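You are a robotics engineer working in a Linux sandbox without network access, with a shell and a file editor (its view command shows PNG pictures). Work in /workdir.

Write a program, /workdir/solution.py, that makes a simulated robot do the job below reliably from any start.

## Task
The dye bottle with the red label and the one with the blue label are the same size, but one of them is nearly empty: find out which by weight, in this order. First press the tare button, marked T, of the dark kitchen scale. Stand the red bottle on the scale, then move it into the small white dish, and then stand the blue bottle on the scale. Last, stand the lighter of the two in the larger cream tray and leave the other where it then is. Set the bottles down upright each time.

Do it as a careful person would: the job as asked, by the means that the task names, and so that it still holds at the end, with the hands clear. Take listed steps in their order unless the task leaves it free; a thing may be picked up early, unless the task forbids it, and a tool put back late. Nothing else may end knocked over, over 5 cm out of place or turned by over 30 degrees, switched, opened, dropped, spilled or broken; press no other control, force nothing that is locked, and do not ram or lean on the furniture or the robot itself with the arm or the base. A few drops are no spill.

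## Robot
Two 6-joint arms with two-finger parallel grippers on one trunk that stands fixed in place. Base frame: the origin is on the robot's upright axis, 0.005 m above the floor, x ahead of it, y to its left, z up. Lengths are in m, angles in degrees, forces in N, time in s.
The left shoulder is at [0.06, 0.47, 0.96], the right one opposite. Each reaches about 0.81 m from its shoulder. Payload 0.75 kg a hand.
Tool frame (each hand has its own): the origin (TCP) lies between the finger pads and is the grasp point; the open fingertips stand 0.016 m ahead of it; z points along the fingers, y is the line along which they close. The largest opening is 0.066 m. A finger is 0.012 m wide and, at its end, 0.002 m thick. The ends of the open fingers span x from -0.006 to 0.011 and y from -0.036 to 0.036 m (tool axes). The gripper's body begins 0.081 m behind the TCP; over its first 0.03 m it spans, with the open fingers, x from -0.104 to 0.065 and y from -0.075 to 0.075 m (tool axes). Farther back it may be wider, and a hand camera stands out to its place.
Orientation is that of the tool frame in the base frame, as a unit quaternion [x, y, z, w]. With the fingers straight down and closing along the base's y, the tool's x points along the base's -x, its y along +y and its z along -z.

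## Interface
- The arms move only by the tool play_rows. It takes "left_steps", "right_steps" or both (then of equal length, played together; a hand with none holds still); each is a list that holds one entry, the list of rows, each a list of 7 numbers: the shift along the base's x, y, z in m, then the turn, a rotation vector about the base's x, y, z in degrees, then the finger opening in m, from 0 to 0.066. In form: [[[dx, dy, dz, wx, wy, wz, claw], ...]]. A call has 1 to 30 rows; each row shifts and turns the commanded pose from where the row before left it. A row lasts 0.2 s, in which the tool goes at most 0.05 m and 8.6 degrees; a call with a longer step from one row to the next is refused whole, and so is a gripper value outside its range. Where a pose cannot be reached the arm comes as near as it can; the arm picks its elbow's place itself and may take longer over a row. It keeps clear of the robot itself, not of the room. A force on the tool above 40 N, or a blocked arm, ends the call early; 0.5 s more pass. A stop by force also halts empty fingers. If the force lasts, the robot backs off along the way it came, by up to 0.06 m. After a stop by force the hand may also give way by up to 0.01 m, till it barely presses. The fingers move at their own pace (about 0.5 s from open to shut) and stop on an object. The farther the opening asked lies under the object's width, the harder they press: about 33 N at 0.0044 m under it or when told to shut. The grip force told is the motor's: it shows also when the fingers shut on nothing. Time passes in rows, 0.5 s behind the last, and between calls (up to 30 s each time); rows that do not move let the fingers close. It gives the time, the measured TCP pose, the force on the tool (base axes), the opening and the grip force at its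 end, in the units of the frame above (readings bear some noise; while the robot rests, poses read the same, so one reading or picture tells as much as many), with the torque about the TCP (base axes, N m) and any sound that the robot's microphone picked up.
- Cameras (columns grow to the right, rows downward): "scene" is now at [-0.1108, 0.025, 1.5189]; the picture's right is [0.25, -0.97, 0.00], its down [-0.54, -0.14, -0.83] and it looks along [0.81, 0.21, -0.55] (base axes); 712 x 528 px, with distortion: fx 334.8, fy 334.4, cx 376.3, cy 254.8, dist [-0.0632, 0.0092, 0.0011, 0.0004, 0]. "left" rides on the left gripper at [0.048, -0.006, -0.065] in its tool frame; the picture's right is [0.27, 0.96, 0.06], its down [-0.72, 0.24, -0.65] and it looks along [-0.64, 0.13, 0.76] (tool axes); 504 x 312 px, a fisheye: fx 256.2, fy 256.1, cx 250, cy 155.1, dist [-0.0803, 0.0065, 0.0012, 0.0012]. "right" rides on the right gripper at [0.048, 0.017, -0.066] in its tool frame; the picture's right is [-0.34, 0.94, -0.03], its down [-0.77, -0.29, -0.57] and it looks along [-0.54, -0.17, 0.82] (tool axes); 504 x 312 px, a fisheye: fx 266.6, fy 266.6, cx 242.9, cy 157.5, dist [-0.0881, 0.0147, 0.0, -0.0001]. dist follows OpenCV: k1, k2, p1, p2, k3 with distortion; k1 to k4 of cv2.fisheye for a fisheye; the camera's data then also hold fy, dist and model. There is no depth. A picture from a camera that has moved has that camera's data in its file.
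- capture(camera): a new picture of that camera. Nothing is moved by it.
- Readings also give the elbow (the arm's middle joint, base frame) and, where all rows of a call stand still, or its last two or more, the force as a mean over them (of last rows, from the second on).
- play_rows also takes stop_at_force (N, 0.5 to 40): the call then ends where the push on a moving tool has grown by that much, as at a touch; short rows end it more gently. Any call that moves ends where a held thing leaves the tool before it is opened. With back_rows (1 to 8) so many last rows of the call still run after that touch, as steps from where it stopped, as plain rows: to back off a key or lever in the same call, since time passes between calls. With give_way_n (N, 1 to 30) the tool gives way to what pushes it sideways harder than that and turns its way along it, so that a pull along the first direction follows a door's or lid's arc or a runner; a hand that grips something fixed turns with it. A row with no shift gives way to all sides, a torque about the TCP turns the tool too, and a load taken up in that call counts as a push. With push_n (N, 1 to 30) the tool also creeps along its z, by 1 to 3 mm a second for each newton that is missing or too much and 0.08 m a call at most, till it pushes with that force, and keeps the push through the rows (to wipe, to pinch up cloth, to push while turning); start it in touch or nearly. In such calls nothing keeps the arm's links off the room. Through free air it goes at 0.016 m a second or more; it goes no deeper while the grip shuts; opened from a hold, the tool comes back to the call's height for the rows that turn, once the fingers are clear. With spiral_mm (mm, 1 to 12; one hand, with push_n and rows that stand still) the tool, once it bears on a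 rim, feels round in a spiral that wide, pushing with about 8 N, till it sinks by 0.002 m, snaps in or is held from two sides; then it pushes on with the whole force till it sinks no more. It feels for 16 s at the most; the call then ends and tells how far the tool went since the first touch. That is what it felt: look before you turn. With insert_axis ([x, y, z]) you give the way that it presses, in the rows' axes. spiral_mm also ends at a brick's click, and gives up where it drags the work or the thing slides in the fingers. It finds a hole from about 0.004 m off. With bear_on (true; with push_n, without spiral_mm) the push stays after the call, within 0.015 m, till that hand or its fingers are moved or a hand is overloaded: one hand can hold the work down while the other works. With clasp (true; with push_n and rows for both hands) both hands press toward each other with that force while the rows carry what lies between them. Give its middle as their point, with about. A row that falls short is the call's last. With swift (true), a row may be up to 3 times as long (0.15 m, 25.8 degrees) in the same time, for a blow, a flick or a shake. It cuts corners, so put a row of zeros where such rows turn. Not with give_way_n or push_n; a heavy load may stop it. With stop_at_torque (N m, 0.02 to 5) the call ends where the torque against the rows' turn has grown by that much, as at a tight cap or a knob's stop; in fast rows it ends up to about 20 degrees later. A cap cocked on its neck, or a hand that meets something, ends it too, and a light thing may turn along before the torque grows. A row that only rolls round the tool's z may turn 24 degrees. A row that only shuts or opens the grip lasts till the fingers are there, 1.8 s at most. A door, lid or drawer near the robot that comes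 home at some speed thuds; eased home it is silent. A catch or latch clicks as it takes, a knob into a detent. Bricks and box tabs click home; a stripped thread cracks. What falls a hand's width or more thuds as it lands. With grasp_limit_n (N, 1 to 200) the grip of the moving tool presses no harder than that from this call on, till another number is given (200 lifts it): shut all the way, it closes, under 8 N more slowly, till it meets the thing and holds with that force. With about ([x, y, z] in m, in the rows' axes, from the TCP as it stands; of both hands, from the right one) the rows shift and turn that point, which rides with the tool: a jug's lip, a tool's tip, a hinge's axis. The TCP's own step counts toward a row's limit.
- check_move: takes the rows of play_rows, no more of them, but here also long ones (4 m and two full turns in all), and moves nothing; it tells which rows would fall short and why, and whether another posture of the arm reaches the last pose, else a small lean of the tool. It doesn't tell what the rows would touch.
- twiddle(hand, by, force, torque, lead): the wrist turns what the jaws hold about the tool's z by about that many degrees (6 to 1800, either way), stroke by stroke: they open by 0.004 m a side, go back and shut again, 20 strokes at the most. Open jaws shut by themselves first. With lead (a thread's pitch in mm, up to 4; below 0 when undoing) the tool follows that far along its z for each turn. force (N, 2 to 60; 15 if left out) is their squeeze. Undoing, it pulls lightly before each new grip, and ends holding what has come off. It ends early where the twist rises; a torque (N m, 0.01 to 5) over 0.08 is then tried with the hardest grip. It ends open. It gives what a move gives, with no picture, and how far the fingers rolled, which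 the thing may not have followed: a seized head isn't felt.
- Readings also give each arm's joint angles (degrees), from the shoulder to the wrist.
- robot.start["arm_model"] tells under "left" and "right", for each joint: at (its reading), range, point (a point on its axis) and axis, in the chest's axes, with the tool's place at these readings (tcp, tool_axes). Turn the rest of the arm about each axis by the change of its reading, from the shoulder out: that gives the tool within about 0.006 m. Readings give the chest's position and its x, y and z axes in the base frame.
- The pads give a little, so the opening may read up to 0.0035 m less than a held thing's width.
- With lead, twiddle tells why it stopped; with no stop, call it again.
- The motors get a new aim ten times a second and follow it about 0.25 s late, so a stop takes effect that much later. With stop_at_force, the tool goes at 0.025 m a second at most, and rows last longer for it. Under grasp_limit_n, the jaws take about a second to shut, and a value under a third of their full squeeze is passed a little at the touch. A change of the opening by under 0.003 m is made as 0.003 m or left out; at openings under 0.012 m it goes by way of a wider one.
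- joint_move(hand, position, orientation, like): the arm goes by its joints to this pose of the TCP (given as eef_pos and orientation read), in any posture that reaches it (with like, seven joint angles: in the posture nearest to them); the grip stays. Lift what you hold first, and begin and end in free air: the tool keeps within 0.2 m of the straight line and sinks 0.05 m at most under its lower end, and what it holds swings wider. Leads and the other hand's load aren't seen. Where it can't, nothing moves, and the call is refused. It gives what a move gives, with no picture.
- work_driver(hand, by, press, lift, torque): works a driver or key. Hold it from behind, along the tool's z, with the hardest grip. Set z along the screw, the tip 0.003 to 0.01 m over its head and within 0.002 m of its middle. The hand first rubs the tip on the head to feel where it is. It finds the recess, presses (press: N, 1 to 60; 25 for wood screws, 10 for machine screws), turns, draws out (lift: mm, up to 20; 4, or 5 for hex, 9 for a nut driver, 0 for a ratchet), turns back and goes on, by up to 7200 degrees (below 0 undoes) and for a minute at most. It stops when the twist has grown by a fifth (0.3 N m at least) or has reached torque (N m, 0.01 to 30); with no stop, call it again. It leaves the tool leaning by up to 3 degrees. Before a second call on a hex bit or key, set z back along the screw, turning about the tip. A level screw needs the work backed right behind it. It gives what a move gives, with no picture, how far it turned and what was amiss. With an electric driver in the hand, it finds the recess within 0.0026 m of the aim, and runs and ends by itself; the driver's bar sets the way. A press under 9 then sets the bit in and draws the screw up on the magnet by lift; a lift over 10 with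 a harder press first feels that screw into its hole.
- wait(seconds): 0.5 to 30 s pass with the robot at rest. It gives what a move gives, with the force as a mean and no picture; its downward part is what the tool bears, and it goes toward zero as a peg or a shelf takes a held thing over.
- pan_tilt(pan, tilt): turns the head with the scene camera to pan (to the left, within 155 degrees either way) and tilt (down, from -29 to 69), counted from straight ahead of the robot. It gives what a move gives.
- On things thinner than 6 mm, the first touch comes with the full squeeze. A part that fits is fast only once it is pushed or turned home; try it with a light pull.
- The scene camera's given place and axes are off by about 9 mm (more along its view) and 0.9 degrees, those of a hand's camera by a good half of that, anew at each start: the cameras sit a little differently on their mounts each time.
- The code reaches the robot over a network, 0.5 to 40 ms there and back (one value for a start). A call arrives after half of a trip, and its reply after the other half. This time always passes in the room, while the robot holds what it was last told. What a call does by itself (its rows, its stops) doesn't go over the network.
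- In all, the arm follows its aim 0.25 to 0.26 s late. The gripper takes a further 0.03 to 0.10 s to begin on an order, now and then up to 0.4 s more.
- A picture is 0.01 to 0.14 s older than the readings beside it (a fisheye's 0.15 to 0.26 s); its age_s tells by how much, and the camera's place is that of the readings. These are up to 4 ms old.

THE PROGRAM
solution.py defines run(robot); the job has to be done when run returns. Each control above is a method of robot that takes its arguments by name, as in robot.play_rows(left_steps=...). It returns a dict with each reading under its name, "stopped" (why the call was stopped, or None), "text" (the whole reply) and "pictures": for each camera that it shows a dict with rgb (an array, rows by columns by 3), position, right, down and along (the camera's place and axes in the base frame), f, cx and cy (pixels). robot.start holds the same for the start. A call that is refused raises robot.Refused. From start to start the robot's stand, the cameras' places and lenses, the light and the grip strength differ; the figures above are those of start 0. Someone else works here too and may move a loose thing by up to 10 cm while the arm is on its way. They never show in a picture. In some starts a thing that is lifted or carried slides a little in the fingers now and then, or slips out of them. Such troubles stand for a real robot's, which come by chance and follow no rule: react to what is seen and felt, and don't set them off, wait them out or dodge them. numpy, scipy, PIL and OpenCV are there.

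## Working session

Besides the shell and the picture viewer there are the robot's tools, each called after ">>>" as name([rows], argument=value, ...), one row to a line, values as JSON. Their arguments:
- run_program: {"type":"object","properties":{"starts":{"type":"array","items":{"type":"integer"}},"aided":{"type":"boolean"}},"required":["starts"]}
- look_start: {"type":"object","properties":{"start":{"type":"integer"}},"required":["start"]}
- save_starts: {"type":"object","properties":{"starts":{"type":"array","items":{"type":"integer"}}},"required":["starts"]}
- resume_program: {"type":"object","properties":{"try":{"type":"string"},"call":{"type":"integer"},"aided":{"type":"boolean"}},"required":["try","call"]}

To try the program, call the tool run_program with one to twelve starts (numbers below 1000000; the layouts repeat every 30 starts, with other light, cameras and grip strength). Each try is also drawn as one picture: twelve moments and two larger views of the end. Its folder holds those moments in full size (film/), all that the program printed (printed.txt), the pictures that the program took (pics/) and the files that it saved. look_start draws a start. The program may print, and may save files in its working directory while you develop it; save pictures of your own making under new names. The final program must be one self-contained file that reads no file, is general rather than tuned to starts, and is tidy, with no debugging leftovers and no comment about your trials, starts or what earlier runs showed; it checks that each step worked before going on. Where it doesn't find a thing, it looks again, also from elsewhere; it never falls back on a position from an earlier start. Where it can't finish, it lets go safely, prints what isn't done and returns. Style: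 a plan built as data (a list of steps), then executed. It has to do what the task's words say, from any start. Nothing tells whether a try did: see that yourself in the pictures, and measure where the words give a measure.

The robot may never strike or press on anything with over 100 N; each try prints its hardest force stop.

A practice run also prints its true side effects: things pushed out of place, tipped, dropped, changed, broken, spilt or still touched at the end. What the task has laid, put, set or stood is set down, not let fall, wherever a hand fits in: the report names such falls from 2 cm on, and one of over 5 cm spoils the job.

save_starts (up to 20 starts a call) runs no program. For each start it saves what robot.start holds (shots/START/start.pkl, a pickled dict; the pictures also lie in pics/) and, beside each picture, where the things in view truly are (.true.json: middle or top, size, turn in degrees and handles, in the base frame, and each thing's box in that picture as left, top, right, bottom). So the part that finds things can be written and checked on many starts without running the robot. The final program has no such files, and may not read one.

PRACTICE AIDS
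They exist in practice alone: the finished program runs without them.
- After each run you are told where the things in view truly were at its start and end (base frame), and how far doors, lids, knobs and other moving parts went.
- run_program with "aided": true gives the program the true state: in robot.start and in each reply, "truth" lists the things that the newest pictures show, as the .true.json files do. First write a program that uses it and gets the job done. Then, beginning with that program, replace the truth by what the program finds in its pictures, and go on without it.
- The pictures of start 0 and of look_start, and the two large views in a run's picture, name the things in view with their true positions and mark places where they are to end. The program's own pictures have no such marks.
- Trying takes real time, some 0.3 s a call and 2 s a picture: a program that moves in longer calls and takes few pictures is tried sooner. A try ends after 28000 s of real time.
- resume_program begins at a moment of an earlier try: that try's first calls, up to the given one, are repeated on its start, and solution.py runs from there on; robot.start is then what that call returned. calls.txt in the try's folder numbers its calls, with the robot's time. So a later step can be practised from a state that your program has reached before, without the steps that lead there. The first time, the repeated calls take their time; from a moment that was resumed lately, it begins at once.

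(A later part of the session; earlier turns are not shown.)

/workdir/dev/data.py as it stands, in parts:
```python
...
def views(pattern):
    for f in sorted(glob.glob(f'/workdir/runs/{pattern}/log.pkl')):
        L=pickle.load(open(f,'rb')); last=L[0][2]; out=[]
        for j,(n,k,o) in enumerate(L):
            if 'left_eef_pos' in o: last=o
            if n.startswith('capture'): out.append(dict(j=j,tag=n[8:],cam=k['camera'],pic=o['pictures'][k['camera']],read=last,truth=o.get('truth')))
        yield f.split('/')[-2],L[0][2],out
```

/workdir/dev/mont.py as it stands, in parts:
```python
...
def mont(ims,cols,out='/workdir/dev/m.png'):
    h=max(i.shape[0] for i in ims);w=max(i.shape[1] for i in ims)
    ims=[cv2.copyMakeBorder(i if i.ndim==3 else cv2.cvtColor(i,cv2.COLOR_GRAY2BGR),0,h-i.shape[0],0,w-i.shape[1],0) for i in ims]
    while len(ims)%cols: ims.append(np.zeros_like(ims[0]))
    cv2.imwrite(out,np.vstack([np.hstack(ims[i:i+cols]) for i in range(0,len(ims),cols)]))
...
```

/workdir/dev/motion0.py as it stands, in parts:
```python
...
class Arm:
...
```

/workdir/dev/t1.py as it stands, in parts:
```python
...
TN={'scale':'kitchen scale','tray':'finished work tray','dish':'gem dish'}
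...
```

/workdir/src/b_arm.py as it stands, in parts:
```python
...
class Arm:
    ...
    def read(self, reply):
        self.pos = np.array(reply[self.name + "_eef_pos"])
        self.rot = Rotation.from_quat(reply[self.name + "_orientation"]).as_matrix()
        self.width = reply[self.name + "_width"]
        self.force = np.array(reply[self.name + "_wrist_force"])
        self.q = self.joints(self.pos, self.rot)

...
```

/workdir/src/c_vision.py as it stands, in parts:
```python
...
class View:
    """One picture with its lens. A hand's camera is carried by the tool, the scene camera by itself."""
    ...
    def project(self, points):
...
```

```bash
cd /workdir && cat dev/motion0.py dev/e4.py dev/data.py dev/t1.py dev/mont.py
```

```text
import numpy as np, cv2, pickle
from numpy.linalg import norm
from scipy.spatial.transform import Rotation
np.set_printoptions(precision=4,suppress=True,linewidth=200)
UP=np.array([0,0,1.]); OPEN=.066
def unit(v): return v/np.maximum(norm(v,axis=-1,keepdims=True),1e-12)
class Arm:
    LOW=np.radians([-150,-80,19,-130,14,-166]); HIGH=np.radians([150,75,155,130,120,166])
    DEAD_BAND=np.radians([.25,1.3,.95,.3,.3,.3])
    def __init__(self,name,start):
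        model=start['arm_model'][name]; pts=np.array(model['point'])
        self.name=name; self.shoulder=pts[1]+start['chest position']; self.inward=-np.sign(self.shoulder[1])
        self.upper=norm(pts[3]-pts[1]); self.fore=norm(pts[5]-pts[3]); self.hand=norm(model['tcp']-pts[5])
        self.claw=OPEN; self.read(start); self.resync()
    def read(self,r):
        self.pos=np.array(r[self.name+'_eef_pos']); self.rot=Rotation.from_quat(r[self.name+'_orientation']).as_matrix()
        self.width=r[self.name+'_width']; self.force=np.array(r.get(self.name+'_mean force',r[self.name+'_wrist_force'])); self.q=self.joints(self.pos,self.rot)
    def resync(self): self.aim=self.q.copy(); self.slack=self.DEAD_BAND/2
    def joints(self,pos,rot):
        w=pos-self.hand*rot[:,2]-self.shoulder
        e=np.arccos(np.clip((w@w-self.upper**2-self.fore**2)/(2*self.upper*self.fore),-1,1))
        s=np.arctan2(norm(w[:2]),w[2])-np.arctan2(self.fore*np.sin(e),self.upper+self.fore*np.cos(e)); a=np.arctan2(w[1],w[0])
        m=Rotation.from_euler('ZY',[a,s+e]).as_matrix().T@rot
        return np.array([a,s,e,np.arctan2(m[1,2],m[0,2]),np.arccos(np.clip(m[2,2],-1,1)),np.arctan2(m[2,1],-m[2,0])])
    def pose(self,q):
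        fore=Rotation.from_euler('ZY',[q[0],q[1]+q[2]]); rot=(fore*Rotation.from_euler('ZYZ',q[3:])).as_matrix()
        elbow=self.shoulder+Rotation.from_euler('ZY',q[:2]).apply(UP*self.upper)
        return elbow+fore.apply(UP*self.fore)+self.hand*rot[:,2],rot
    def ok(self,q): return bool(np.all((q>=self.LOW)&(q<=self.HIGH)))
    def posture(self,pos,pitch,swing):
        d=pos-self.shoulder
        return self.joints(pos,Rotation.from_euler('ZYZ',[np.degrees(np.arctan2(d[1],d[0]))+self.inward*swing,90+pitch,180],degrees=True).as_matrix())
    def rows(self,path,step):
        rows=[]; q=self.q; p0,r0=self.pose(self.aim)
        for goal in path:
            (pa,ra),(pb,rb)=self.pose(q),self.pose(goal); d=goal-q
            take=np.where(d>.0012,self.slack,0)-np.where(d<-.0012,self.DEAD_BAND-self.slack,0)
            self.slack=self.slack-take; a=self.aim+take
            sweep=abs(d[0])*.7+abs(d[1])*.5+abs(d[2])*.4+abs(d[3:5]).sum()*.2
            n=int(np.ceil(max(norm(pb-pa)/step,sweep/.07,np.degrees(abs(d).sum())/16,np.degrees(Rotation.from_matrix(rb@ra.T).magnitude())/6,1)))
            todo=[self.aim]+[a+d*k/n for k in range(1,n+1)]; cur=todo.pop(0)
            while todo:
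                p1,r1=self.pose(todo[0]); w=Rotation.from_matrix(r1@r0.T).as_rotvec(degrees=True)
                if norm(p1-p0)>.04 or norm(w)>8: todo.insert(0,(cur+todo[0])/2); continue
                rows.append([*map(float,p1-p0),*map(float,w),self.claw]); p0,r0,cur=p1,r1,todo.pop(0)
            self.aim=cur; q=goal
        return rows
class Bot:
    def __init__(s,robot):
        s.r=robot; s.arms={h:Arm(h,robot.start) for h in('left','right')}; s.log=[('start',{},robot.start)]; s.truth=robot.start.get('truth'); s.keys=set(robot.start)
    def call(s,name,tag='',**k):
        o=getattr(s.r,name)(**k); s.log.append((name+':'+tag,k,o)); s.truth=o.get('truth')
        if 'left_eef_pos' in o:
            for a in s.arms.values(): a.read(o)
            x={a:o[a] for a in o if a not in s.keys and 'mean' not in a and 'allow' not in a and 'so far' not in a}
            if x or o['stopped']: print('!!',tag,x,o['stopped'])
        return o
    def follow(s,arm,path,step=.03,rest=0,tag='',**k):
        rows=arm.rows(path,step)+[[0.]*6+[arm.claw]]*rest
        for i in range(0,len(rows),30):
            o=s.call('play_rows',tag,**{arm.name+'_steps':[rows[i:i+30]]},**k)
            if o['stopped']: raise RuntimeError(tag+o['stopped'])
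            if o['stopped'] or 'out of reach' in o['text']: arm.resync(); break
        if len(path):
            p,r=arm.pose(path[-1]); print('  ',tag,arm.name,len(rows),'err',((arm.pos-p)*1000).round(1),Rotation.from_matrix(arm.rot@r.T).as_rotvec(degrees=True).round(1),'F',arm.force,arm.width)
        return o
    def settle(s,arm,q,tol=.002,tag=''):
        for i in range(4):
            if norm(arm.pos-arm.pose(q)[0])<tol: break
            s.follow(arm,[q],.015,tag=tag)
    def save(s): pickle.dump(s.log,open('log.pkl','wb'))
def run(robot):
    b=Bot(robot)
    import contextlib
    try:
        with open('out.txt','w') as f, contextlib.redirect_stdout(f): job(b)
    except RuntimeError as e:
        print('ABORT',e)
        for c in ('scene','left','right'): b.call('capture','abort',camera=c)
    finally: b.save()
def job(b):
    park=lambda a:a.posture(a.shoulder+[.24,-a.inward*.15,.27],55,15)
    def snap(tag,*cams):
        for c in cams: b.call('capture',tag,camera=c)
    for a in b.arms.values():
        q=a.joints(a.pos+UP*.03,a.rot); b.follow(a,[park(a)],tag='park')
    snap('survey','scene')
    W={}
    def top(n):
        for t in b.truth:
            if t['name']==n and 'top' in t: W[n]=np.array(t['top'])
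        return W[n]
    def cap(p): return min([np.array(t['centre']) for t in b.truth if t['name']=='dye bottle cap'],key=lambda c:norm((c-p)[:2]))
    b.truth=b.truth+b.r.start['truth']
    DISH,TRAY,PAN='gem dish','finished work tray','kitchen scale pan'
    red=cap(top(DISH)); blue=cap(top(TRAY)); top(PAN)
    btn=np.array([t['handles'][0] for t in b.truth if 'button' in t['name']][0])
    def choose(pts,pitches):
        for pitch in pitches:
            for a in b.arms.values():
                if all(a.ok(a.posture(p,pitch,15)) for p in pts): return a,pitch
        raise RuntimeError('reach')
    state={'arm':None}
    def travel(a,q):
        def high(a,q):
            p,r=a.pose(q); d=(p-a.shoulder)*[1,1,0]
            return a.posture(a.shoulder+unit(d)*np.clip(norm(d),.3,.58)+UP*.21,40,15)
        o=state['arm']
        if o not in(None,a): b.follow(o,[high(o,o.q),park(o)],tag='park')
        state['arm']=a
        b.follow(a,[high(a,a.q),high(a,q),q] if norm(a.pos-a.pose(q)[0])>.08 else [q],tag='travel',rest=1)
    def show(tag,a):
        c=cap(a.pos); t=min([t for t in b.truth if t['name']=='dye bottle cap'],key=lambda t:norm(t['centre']-c))
        print('SNAP',tag,'cap-tcp',((c-a.pos)*1000).round(1),t['tilt'],a.width)
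    a,pitch=choose([btn+UP*.1,btn],(80,70,60,50))
    travel(a,a.posture(btn+UP*.09,pitch,15)); snap('btn',a.name)
    a.claw=0; b.settle(a,a.posture(btn+UP*.04,pitch,15),tag='btn'); b.follow(a,[],rest=1); snap('btn2',a.name)
    tip=btn-a.rot[:,2]*.016
    b.settle(a,a.posture(tip+UP*.008,pitch,15),tag='btn')
    for i in range(10):
        o=b.follow(a,[a.posture(np.r_[tip[:2],a.pos[2]-.003],pitch,15)],tag='press')
        if 'heard' in o or a.force[2]>28: break
    b.follow(a,[a.posture(np.r_[tip[:2],a.pos[2]-.003],pitch,15)],tag='press')
    b.follow(a,[a.posture(btn+UP*.09,pitch,15)],tag='up'); a.claw=OPEN
    def move(src,dst):
        snap('plan','scene'); src=cap(src)
        a,pitch=choose([src+UP*.045,src,top(dst)+UP*.16,top(dst)+UP*.118],(45,40,35,30,25,20,15,10))
        print('MOVE',a.name,pitch,dst)
        P=lambda p:a.posture(p,pitch,15)
        H=unit(a.pose(P(src))[1][:,2]*[1,1,0])
        for i in range(3):
            travel(a,P(src-H*.04+UP*.06)); snap('pre',a.name)
            c=cap(src); moved=norm(c-src)>.01; src=c
            if moved: print('MOVED',c); continue
            b.follow(a,[P(src-H*.02+UP*.025)],.02,tag='pre2',rest=1); snap('pre2',a.name)
            c=cap(src); moved=norm(c-src)>.01; src=c
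            if not moved: break
            print('MOVED2',c)
        b.settle(a,P(src-UP*.003),tag='at'); show('at',a)
        a.claw=0; b.follow(a,[],rest=3); show('shut',a)
        if a.width<.02: raise RuntimeError('missed')
        b.follow(a,[P(a.pos+UP*.04)],.015,tag='lift',rest=1); snap('lift',a.name,'scene'); show('lift',a)
        g=top(dst)+UP*.119; s=a.pos.copy(); e=g+UP*.035
        b.follow(a,[P(s+(e-s)*k/5) for k in range(1,6)],.025,tag='over',rest=1); snap('over',a.name,'scene'); show('over',a)
        if a.width<.02: raise RuntimeError('lost')
        b.settle(a,P(g+UP*.025),tag='align'); b.follow(a,[P(g+UP*.008)],.008,tag='dn'); lag=[0]
        for i in range(8):
            z=a.pos[2]-.004; b.follow(a,[P(np.r_[g[:2],z])],.008,tag='dn'); lag.append(a.pos[2]-z)
            if lag[-1]+lag[-2]>.0045: break
        show('down',a)
        a.claw=OPEN; b.follow(a,[],rest=2); show('open',a)
        H=unit(a.rot[:,2]*[1,1,0])
        b.follow(a,[P(g-H*.04+UP*.06)],.02,tag='up',rest=1); snap('up',a.name)
        return g+UP*.003
    red=move(red,PAN); red=move(red,DISH); move(blue,PAN); move(red,TRAY)
    a=state['arm']; travel(a,park(a)); snap('end','scene')
import pickle,glob,numpy as np
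def views(pattern):
    for f in sorted(glob.glob(f'/workdir/runs/{pattern}/log.pkl')):
        L=pickle.load(open(f,'rb')); last=L[0][2]; out=[]
        for j,(n,k,o) in enumerate(L):
            if 'left_eef_pos' in o: last=o
            if n.startswith('capture'): out.append(dict(j=j,tag=n[8:],cam=k['camera'],pic=o['pictures'][k['camera']],read=last,truth=o.get('truth')))
        yield f.split('/')[-2],L[0][2],out
import sys,time,pickle; sys.path.insert(0,'/workdir/dev')
exec(''.join(open(f'/workdir/src/{n}.py').read() for n in('a_head','b_arm','c_vision','d_world')))
from data import views
from mont import mont
np.set_printoptions(precision=1,suppress=True,linewidth=200)
TN={'scale':'kitchen scale','tray':'finished work tray','dish':'gem dish'}
def truth_of(T,name,p):
    if name in TN:
        L=[(np.array(t['centre'])-[0,0,.009] if 'centre' in t else np.array(t['top'])-[0,0,.003],t['yaw']) for t in T if t['name']==TN[name]]
    else: L=[(np.array(t['centre']),t['tilt']) for t in T if t['name']=='dye bottle cap']+[(np.array(t['centre'])+[0,0,.058],0) for t in T if t['name']=='dye bottle' and t['tilt']==0]
    return min(L,key=lambda x:norm(x[0]-p)) if L else (None,None)
def overlay(w,view,pic,names):
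    im=pic['rgb'][:,:,::-1].copy(); w.belief.correct(view); w.mask(view,'scale'); im[view.clear==0]=im[view.clear==0]*.75+np.array([40,0,40])
    im=cv2.resize(im,None,fx=2,fy=2)
    for n in names:
        w.mask(view,n); f,e,_,_=w.outline(view,n,w.belief)
        for u in view.project(carry(f,e[:,:3])): cv2.circle(im,tuple((u*2+.5).round().astype(int)),1,(0,255,0),-1)
    return im
if __name__=='__main__':
  ims=[]
  for run,st,V in views(sys.argv[1]):
    arms={h:Arm(h,st) for h in('left','right')}; w=World(list(arms.values())); print(run); k=-1
    for v in V:
        if v['tag']=='plan': k+=1
        if v['tag'] in('lift','over'): continue
        for a in arms.values(): a.read(v['read'])
        t=time.time(); view=View(v['cam'],v['pic'],arms.get(v['cam']))
        want=FLATS+BOTTLES if v['cam']=='scene' else ('scale',) if k<0 else (['red','red','blue','red'][k],)
        seen=w.observe(view,want)
        s=''
        for n in FLATS+BOTTLES:
            if n in seen:
                p,_=truth_of(v['truth'],n,w.place(n))
                s+=f' {n}{(w.place(n)-p)*1000 if p is not None and norm(w.place(n)-p)<.1 else "?"}'
            elif n in want: s+=f' MISS-{n}'
        print(v['j'],v['tag'],v['cam'][0],f'{time.time()-t:.1f}',w.belief.tool_error(v['cam'])[3:]/DEGREE if view.arm else '',' '.join(s.split()))
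        ims.append(overlay(w,view,v['pic'],list(seen)+(['fingers'] if view.arm else [])))
  pickle.dump(ims,open('/tmp/ims.pkl','wb'))
import sys,cv2,numpy as np
def mont(ims,cols,out='/workdir/dev/m.png'):
    h=max(i.shape[0] for i in ims);w=max(i.shape[1] for i in ims)
    ims=[cv2.copyMakeBorder(i if i.ndim==3 else cv2.cvtColor(i,cv2.COLOR_GRAY2BGR),0,h-i.shape[0],0,w-i.shape[1],0) for i in ims]
    while len(ims)%cols: ims.append(np.zeros_like(ims[0]))
    cv2.imwrite(out,np.vstack([np.hstack(ims[i:i+cols]) for i in range(0,len(ims),cols)]))
if __name__=='__main__':
    ims=[]
    for f in sys.argv[2:]:
        i=cv2.imread(f); cv2.putText(i,f.split('/')[-1][:-4],(3,14),0,.5,(0,255,0),1); ims.append(i)
    mont(ims,int(sys.argv[1]))
```

```bash
cd /workdir && sed -i "s/w.mask(view,n); f,e/w.mask(view,'scale' if n=='fingers' else n); f,e/" dev/t1.py && export OMP_NUM_THREADS=1 && python3 dev/t1.py 008_start8 && cat > dev/sh.py <<'E'
import sys,pickle; sys.path.insert(0,'/workdir/dev')
from mont import mont
ims=pickle.load(open('/tmp/ims.pkl','rb'))
mont([ims[int(i)] for i in sys.argv[2:]],int(sys.argv[1]))
E
python3 dev/sh.py 1 0
```

```text
008_start8
3 survey s 1.8  scale? MISS-tray dish? red[ -2.4 -1.1 -20.4] blue[ -4.5 1.7 -20.5] yellow?
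6 btn l 0.2 [0.5 0.7 0.5] scale[-4.7 3.3 -9.8]
10 btn2 l 0.2 [0.9 0.5 1.4] scale[-4.1 3.9 -9. ] blue[-0.4 6.6 -9.1]
17 plan s 0.8  scale[-4.2 3.9 -8.9] MISS-tray dish[ 3.5 3.4 -8.9] red[ 2.7 4.2 -9.1] MISS-blue yellow[ 2.5 7.2 -9.2]
19 pre l 0.1 [0.5 0.6 1.3] red[ 2. 7.9 -0.2] yellow[ 4.4 10. -0.6]
21 pre2 l 0.1 [0.2 0.1 1.5] red[ 1.7 8.1 -0.1]
40 up l 0.3 [0.5 0.6 1.6] scale[-2.7 7.7 -0.5] dish[ 0.9 6.4 -0.5] red[-0.2 8.2 -0.4] yellow[ 1.3 9. -0.8]
41 plan s 0.7  scale[-2.9 7.5 -0.6] MISS-tray dish[ 1.1 5.5 -0.6] red[ 0.1 8.3 -0.2] blue[ 1.7 10.2 -0.8] yellow[ 1.2 9. -1. ]
43 pre l 0.3 [0.4 0.6 1.5] scale[-2.9 7.2 -0.7] dish[ 0.4 5.6 -0.7] red[-0.3 8. -0.3] yellow[ 0.6 8.6 -1. ]
45 pre2 l 0.3 [0.3 0.6 1.6] scale[-2.8 7.1 -0.8] dish[-0.1 5.6 -0.8] red[-0.5 7.7 -0.4] yellow[-0.1 8.2 -1. ]
62 up l 0.2 [0.7 0.7 1.3] dish[-0.3 6.3 -0.7] red[ 0.6 6.7 -1.2] yellow[-0.3 9. -1. ]
63 plan s 0.7  scale[-3.4 7.4 -0.9] MISS-tray dish[-1.1 5.8 -0.9] red[ 0.7 7.2 -1. ] blue[ 0.8 9.5 -1.3] yellow[-1. 8.3 -1.1]
65 pre l 0.2 [1.3 0.4 2.3] red[ 0.7 7. -1.2] blue[-1.2 7.6 -1.1]
67 pre2 l 0.1 [1.  0.1 1.5] red[ 0.6 6.6 -1.3] blue[-1.6 6.6 -1.4]
85 up l 0.3 [0.4 0.6 1.5] scale[-3.7 6.3 -1.2] red[ 0.2 6.5 -1.3] blue[-0. 7.1 -1.1] yellow[-1.9 8.2 -1.5]
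86 plan s 0.7  scale[-4. 6.2 -1.3] MISS-tray dish[-1.9 4.9 -1.3] red[ 0. 6.6 -1.4] blue[ 0.3 7. -1.2] yellow[-2.2 8.2 -1.7]
88 pre l 0.2 [0.7 0.8 1.6] dish[-0.4 5.5 -1.1] red[ 0.3 6.8 -1.2] blue[-0.7 6.9 -0.3] yellow[ 0.3 8.4 -1.8]
90 pre2 l 0.2 [0.  0.9 0.7] dish[-0.8 5.4 -1. ] red[ 0.6 6.6 -1.2] yellow[ 0.8 8.6 -1.6]
109 up l 0.2 [0.8 0.2 1.6] dish[-0.8 5.3 -0.9] red[-0.2 5.3 -5. ] yellow[ 0.4 8.3 -1.4]
112 end s 0.6  scale? MISS-tray dish[-0.6 4.2 -0.9] red[ 0.8 7.2 -3.9] blue[-0.8 6.5 -0.2] yellow?
```

View /workdir/dev/m.png

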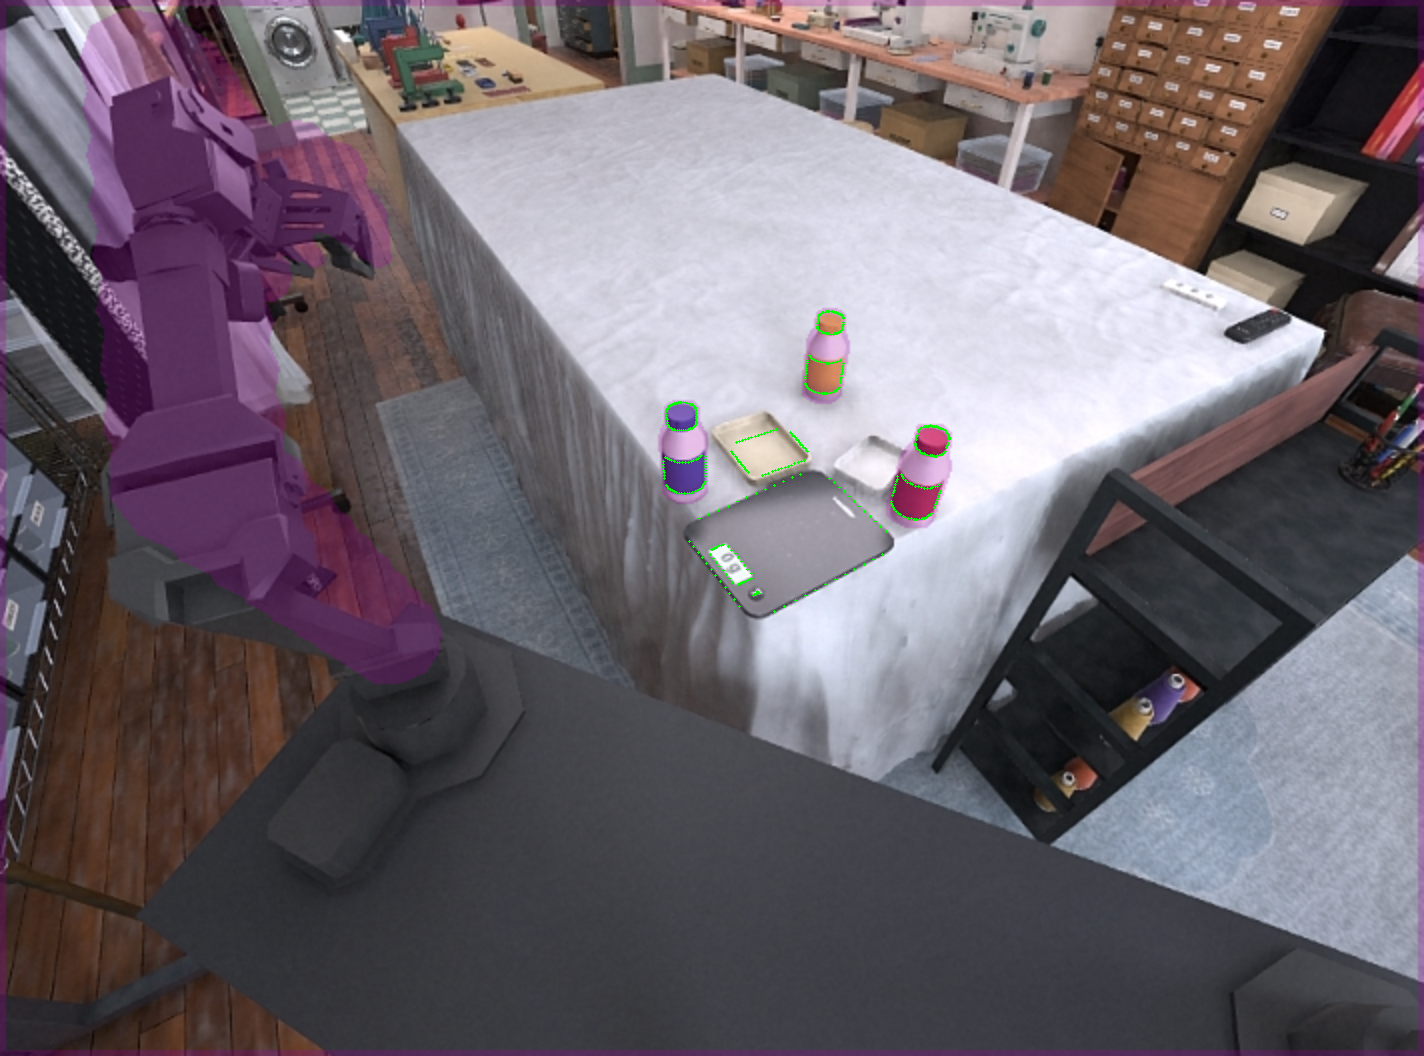

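```bash
cd /workdir && python3 dev/sh.py 2 1 4 6 8 10 18
```

```text
(no output)
```

View /workdir/dev/m.png

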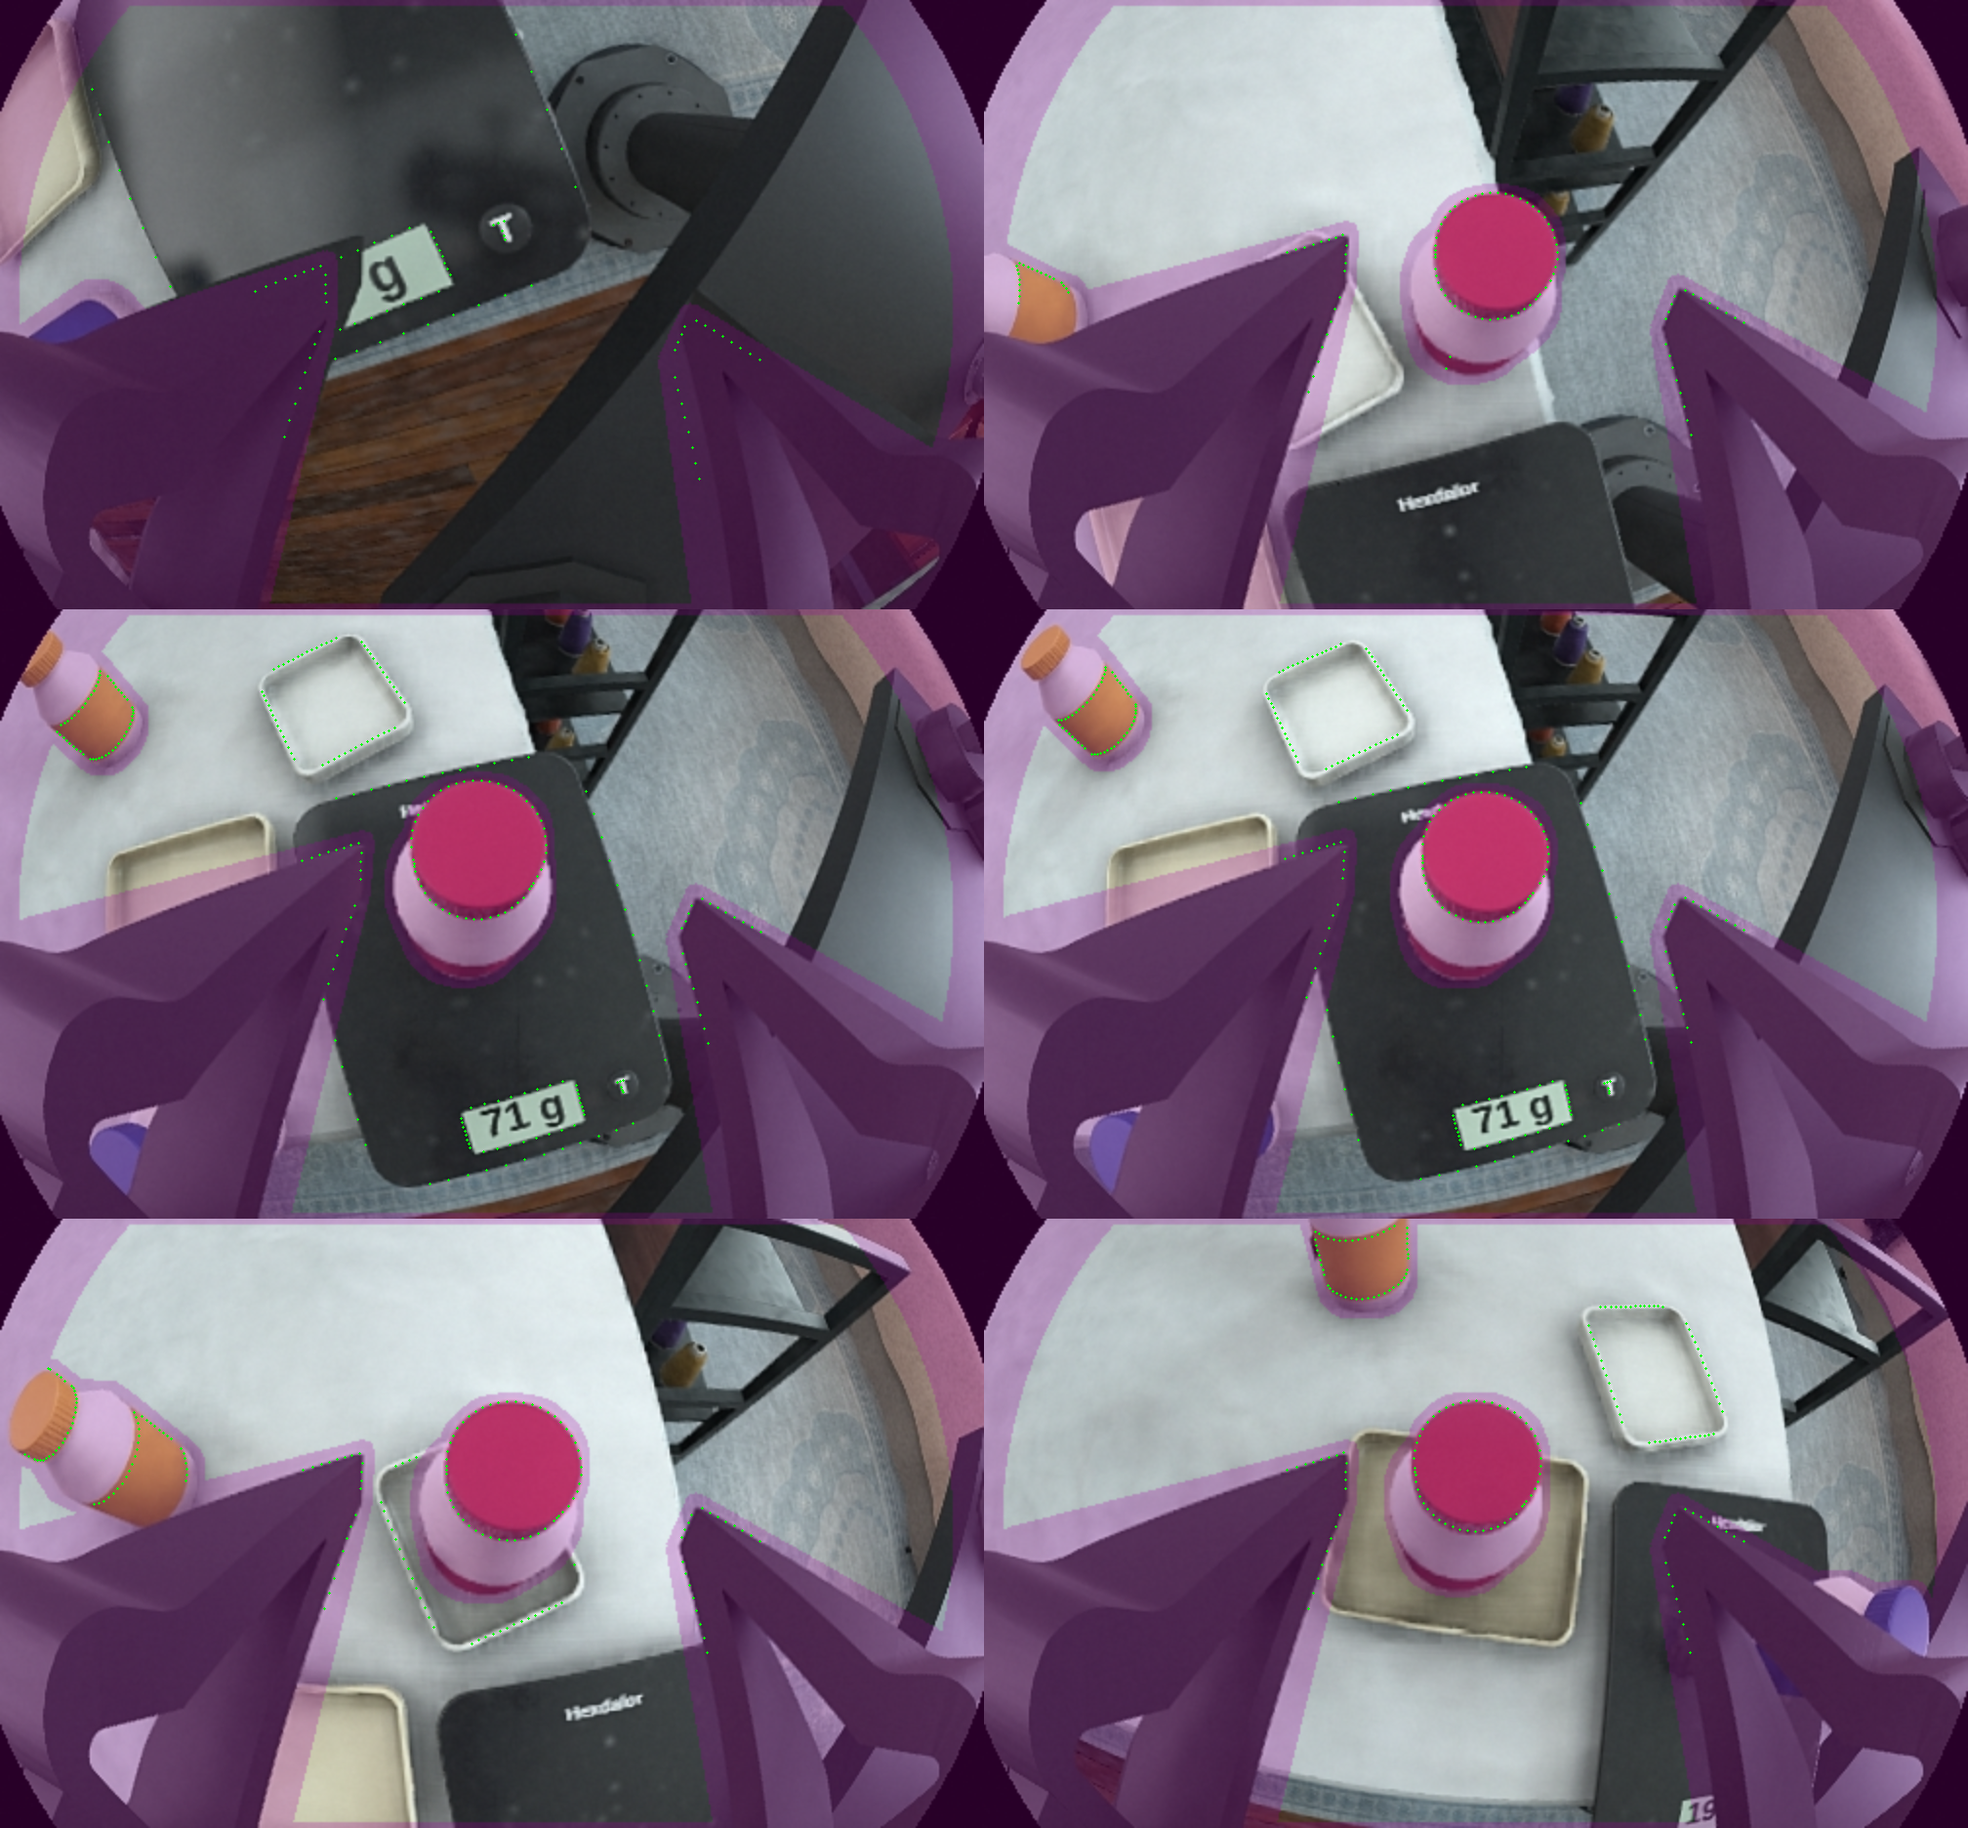

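```bash
cd /workdir && grep -h "SNAP \(shut\|lift\)" runs/008_start8/out.txt; python3 - <<'E'
import json,glob,collections
D=collections.defaultdict(set)
for f in glob.glob('shots/*/pics/*scene*.true.json'):
    T=json.load(open(f)); T=T if isinstance(T,list) else T.get('things',T)
    for t in T:
        if any(k in t['name'] for k in('tray','dish','scale','dye')): D[t['name']].add(str(t.get('size')))
for k,v in D.items(): print(k,v)
print([t for t in T if any(k in t['name'] for k in('tray','dish','scale','dye'))])
E
cat dev/cal.py dev/calf.py
```

```text
SNAP shut cap-tcp [-6.6 -2.3  4.3] 4 0.0331
SNAP lift cap-tcp [-5.7 -3.   4.3] 3 0.0331
SNAP shut cap-tcp [-5.2 -1.8  3.7] 1 0.0334
SNAP lift cap-tcp [-4.4 -2.2  3.7] 1 0.0334
SNAP shut cap-tcp [-2.6 -0.8  3.8] 2 0.0342
SNAP lift cap-tcp [-2.7 -0.7  4.3] 1 0.0342
SNAP shut cap-tcp [-4.9 -2.9  3.3] 3 0.0338
SNAP lift cap-tcp [-5.6 -2.7  3.5] 2 0.0338
kitchen scale tare button {'None'}
dye bottle {'[0.056, 0.056, 0.125]'}
kitchen scale pan {'[0.146, 0.14]'}
gem dish {'[0.088, 0.068]', '[0.1, 0.08, 0.018]'}
finished work tray {'[0.1, 0.13, 0.018]', '[0.088, 0.118]'}
dye bottle cap {'[0.037, 0.037, 0.016]'}
kitchen scale {'[0.17, 0.22, 0.018]'}
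[{'name': 'kitchen scale tare button', 'centre': [0.312, 0.136, 0.934], 'handles': [[0.312, 0.136, 0.935]], 'moves': 'slides', 'axis': [0.0, 0.0, -1.0], 'now': -0.0, 'shut_open': [0.0, 0.002], 'box': [344, 313, 353, 322]}, {'name': 'dye bottle', 'centre': [0.524, -0.041, 0.977], 'size': [0.056, 0.056, 0.125], 'yaw': 138.0, 'tilt': 0, 'foot_top_z': [0.915, 1.04], 'box': [433, 234, 465, 273]}, {'name': 'kitchen scale pan', 'top': [0.423, 0.095, 0.933], 'size': [0.146, 0.14], 'yaw': -138.0}, {'name': 'gem dish', 'top': [0.606, 0.026, 0.918], 'size': [0.088, 0.068], 'yaw': 156.0}, {'name': 'dye bottle', 'centre': [0.461, 0.247, 0.977], 'size': [0.056, 0.056, 0.125], 'yaw': 146.0, 'tilt': 0, 'foot_top_z': [0.915, 1.04], 'box': [301, 226, 329, 272]}, {'name': 'finished work tray', 'top': [0.565, 0.2, 0.918], 'size': [0.088, 0.118], 'yaw': 145.0}, {'name': 'dye bottle cap', 'centre': [0.461, 0.247, 1.035], 'size': [0.037, 0.037, 0.016], 'yaw': 146.0, 'tilt': 0, 'foot_top_z': [1.027, 1.043], 'box': [304, 213, 322, 230]}, {'name': 'dye bottle cap', 'centre': [0.524, -0.041, 1.035], 'size': [0.037, 0.037, 0.016], 'yaw': 138.0, 'tilt': 0, 'foot_top_z': [1.027, 1.043]}, {'name': 'kitchen scale', 'centre': [0.411, 0.108, 0.924], 'size': [0.17, 0.22, 0.018], 'yaw': -138.0, 'tilt': 0, 'foot_top_z': [0.915, 0.933], 'box': [311, 246, 434, 332]}, {'name': 'finished work tray', 'centre': [0.565, 0.2, 0.924], 'size': [0.1, 0.13, 0.018], 'yaw': 145.0, 'tilt': 0, 'foot_top_z': [0.915, 0.933], 'box': [322, 215, 378, 258]}, {'name': 'gem dish', 'centre': [0.606, 0.026, 0.924], 'size': [0.1, 0.08, 0.018], 'yaw': 156.0, 'tilt': 0, 'foot_top_z': [0.915, 0.933], 'box': [397, 218, 433, 253]}]
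import sys,glob,json,os
sys.path.insert(0,'/workdir/dev')
from lib import *
from mont import mont
from scipy.optimize import least_squares
from scipy.ndimage import map_coordinates
def chan(rgb,n):
    f=rgb.astype('f4'); r,g,b=f[...,0],f[...,1],f[...,2]
    return cv2.GaussianBlur({'grey':(r+2*g+b)/4,'red':r-g,'blue':b-r,'yellow':r-b}[n],(0,0),.6)
def measure(img,u,ut,uo,ridge,W,thr):
    t=ut-u; t/=np.linalg.norm(t,axis=1)[:,None]; n=np.c_[-t[:,1],t[:,0]]; s=((uo-u)*n).sum(1); n*=np.sign(s)[:,None]
    ts=np.arange(-W,W+.1,.5)
    def at(o):
        q=u[:,None]+n[:,None]*(ts[None]+o)[...,None]
        return sum(map_coordinates(img,[(q+k*t[:,None])[...,1],(q+k*t[:,None])[...,0]],order=1,mode='nearest') for k in(-1,0,1))/3
    z=np.zeros((len(u),1))
    if ridge:
        d=np.maximum(1.7,3*abs(s))[:,None]; r=(at(-d/4)+at(d/4))/2-(at(-d)+at(d))/2
    else: r=at(z-1.2)-at(z+1.2)
    i=np.argmax(r*np.exp(-.5*(ts/W)**2),1); ok=(i>0)&(i<len(ts)-1); i=np.clip(i,1,len(ts)-2); k=np.arange(len(u))
    a,b,c=r[k,i-1],r[k,i],r[k,i+1]; off=ts[i]+.5*np.clip(.5*(a-c)/np.minimum(a-2*b+c,-1e-6),-1,1)
    h,w=img.shape
    return u+n*off[:,None],n,ok&(b>thr)&(u[:,0]>4)&(u[:,1]>4)&(u[:,0]<w-5)&(u[:,1]<h-5)
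def seg(a,b,out,n):
    a,b=np.array(a,float),np.array(b,float); t=(np.arange(n)+.5)[:,None]/n
    return np.stack([a+t*(b-a),np.tile((b-a)/np.linalg.norm(b-a),(n,1)),np.tile(out,(n,1))],1)
def finger(g,w):
    x0,x1,k0,k1,m,th,zt,gap=g; L=[]
    for s in(1,-1):
        y=w/2+gap
        L+=[seg([x0+.002,s*y,zt],[x1-.002,s*y,zt],[0,0,-1],4),
            seg([x0-k0*.003,s*y,zt-.003],[x0-k0*.03,s*y,zt-.03],[1,0,0],8),
            seg([x1+k1*.002,s*(y+th+m*.002),zt-.002],[x1+k1*.02,s*(y+th+m*.02),zt-.02],[0,-s,0],8)]
    return np.concatenate(L)
from cal import *
from data import views
S=[]
for run,st,V in views('00[58]*'):
    O=[]
    for v in V:
        if v['cam']=='scene' or v['tag'] not in('pre','up','btn2','pre2'): continue
        h=v['cam'];c=Cam(v['pic']);o=v['read'];p=np.array(o[h+'_eef_pos']);R=Rot.from_quat(o[h+'_orientation']).as_matrix()
        O.append((c,R.T@(c.p-p),R.T@c.R,o[h+'_width'],chan(c.rgb,'grey')))
    S.append([o for o in O if o[3]>.06])
g0=np.array([-.006,.006,.2,.2,.35,.002,.016,0.002]); gs=np.array([.0003,.0003,.2,.02,.3,.001,.0002,.003])
def pr(o,e,P):
    c,t,R=o[:3]; return c.projc((P-t-R@e[:3])@(R@Rot.from_rotvec(e[3:]).as_matrix()))
x=np.r_[g0,np.zeros(6*len(S))]; es=np.array([.0025,.0025,.004,.006,.006,.006])
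for W in (16,8,4,3):
    M=[]
    for i,O in enumerate(S):
        for o in O:
            F=finger(x[:8],o[3]); e=x[8+6*i:14+6*i]
            M.append((i,o,*measure(o[4],pr(o,e,F[:,0]),pr(o,e,F[:,0]+.001*F[:,1]),pr(o,e,F[:,0]+.001*F[:,2]),False,W,25)))
    def res(x):
        r=[(x[:8]-g0)/gs,(x[8:].reshape(-1,6)/es).ravel()]
        for i,o,m,n,ok in M:
            d=((pr(o,x[8+6*i:14+6*i],finger(x[:8],o[3])[:,0])-m)*n).sum(1)[ok]/(W/5)
            r.append(np.sign(d)*np.sqrt(np.log1p(d*d))*.5)
        return np.concatenate(r)
    s=least_squares(res,x,x_scale=np.r_[gs,np.tile(es,len(S))],max_nfev=8); x=s.x
    print(W,x[:8],np.median(abs(s.fun[80:]))*2*W/5,len(s.fun))
E_=x[8:].reshape(-1,6); print((E_[:,:3]*1000).round(1).T,np.degrees(E_[:,3:]).round(1).T)
```

```bash
cd /workdir && cat > dev/t2.py <<'E'
# rectified views of tray and dish at their true places, camera fitted on scale and caps
from t1 import *
def merged(st,V):
    M={}
    for T in [st['truth']]+[v['truth'] for v in V]:
        for t in T:
            for n,k in TN.items():
                if t['name']==k and 'centre' in t: M.setdefault(n,t)
    return M
ims=[]
for run,st,V in views(sys.argv[1]):
    M=merged(st,V); arms={h:Arm(h,st) for h in('left','right')}
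    for v in [v for v in V if v['tag']=='plan'][1:2]:
        for a in arms.values(): a.read(v['read'])
        view=View(v['cam'],v['pic'],arms.get(v['cam']))
        u=view.project((np.array(M['tray']['centre'])+M['dish']['centre'])/2).astype(int)
        ims.append(cv2.resize(v['pic']['rgb'][u[1]-45:u[1]+45,u[0]-75:u[0]+75,::-1],None,fx=6,fy=6,interpolation=cv2.INTER_CUBIC))
mont(ims,2)
E
python3 dev/t2.py '008*'
```

```text
(no output)
```

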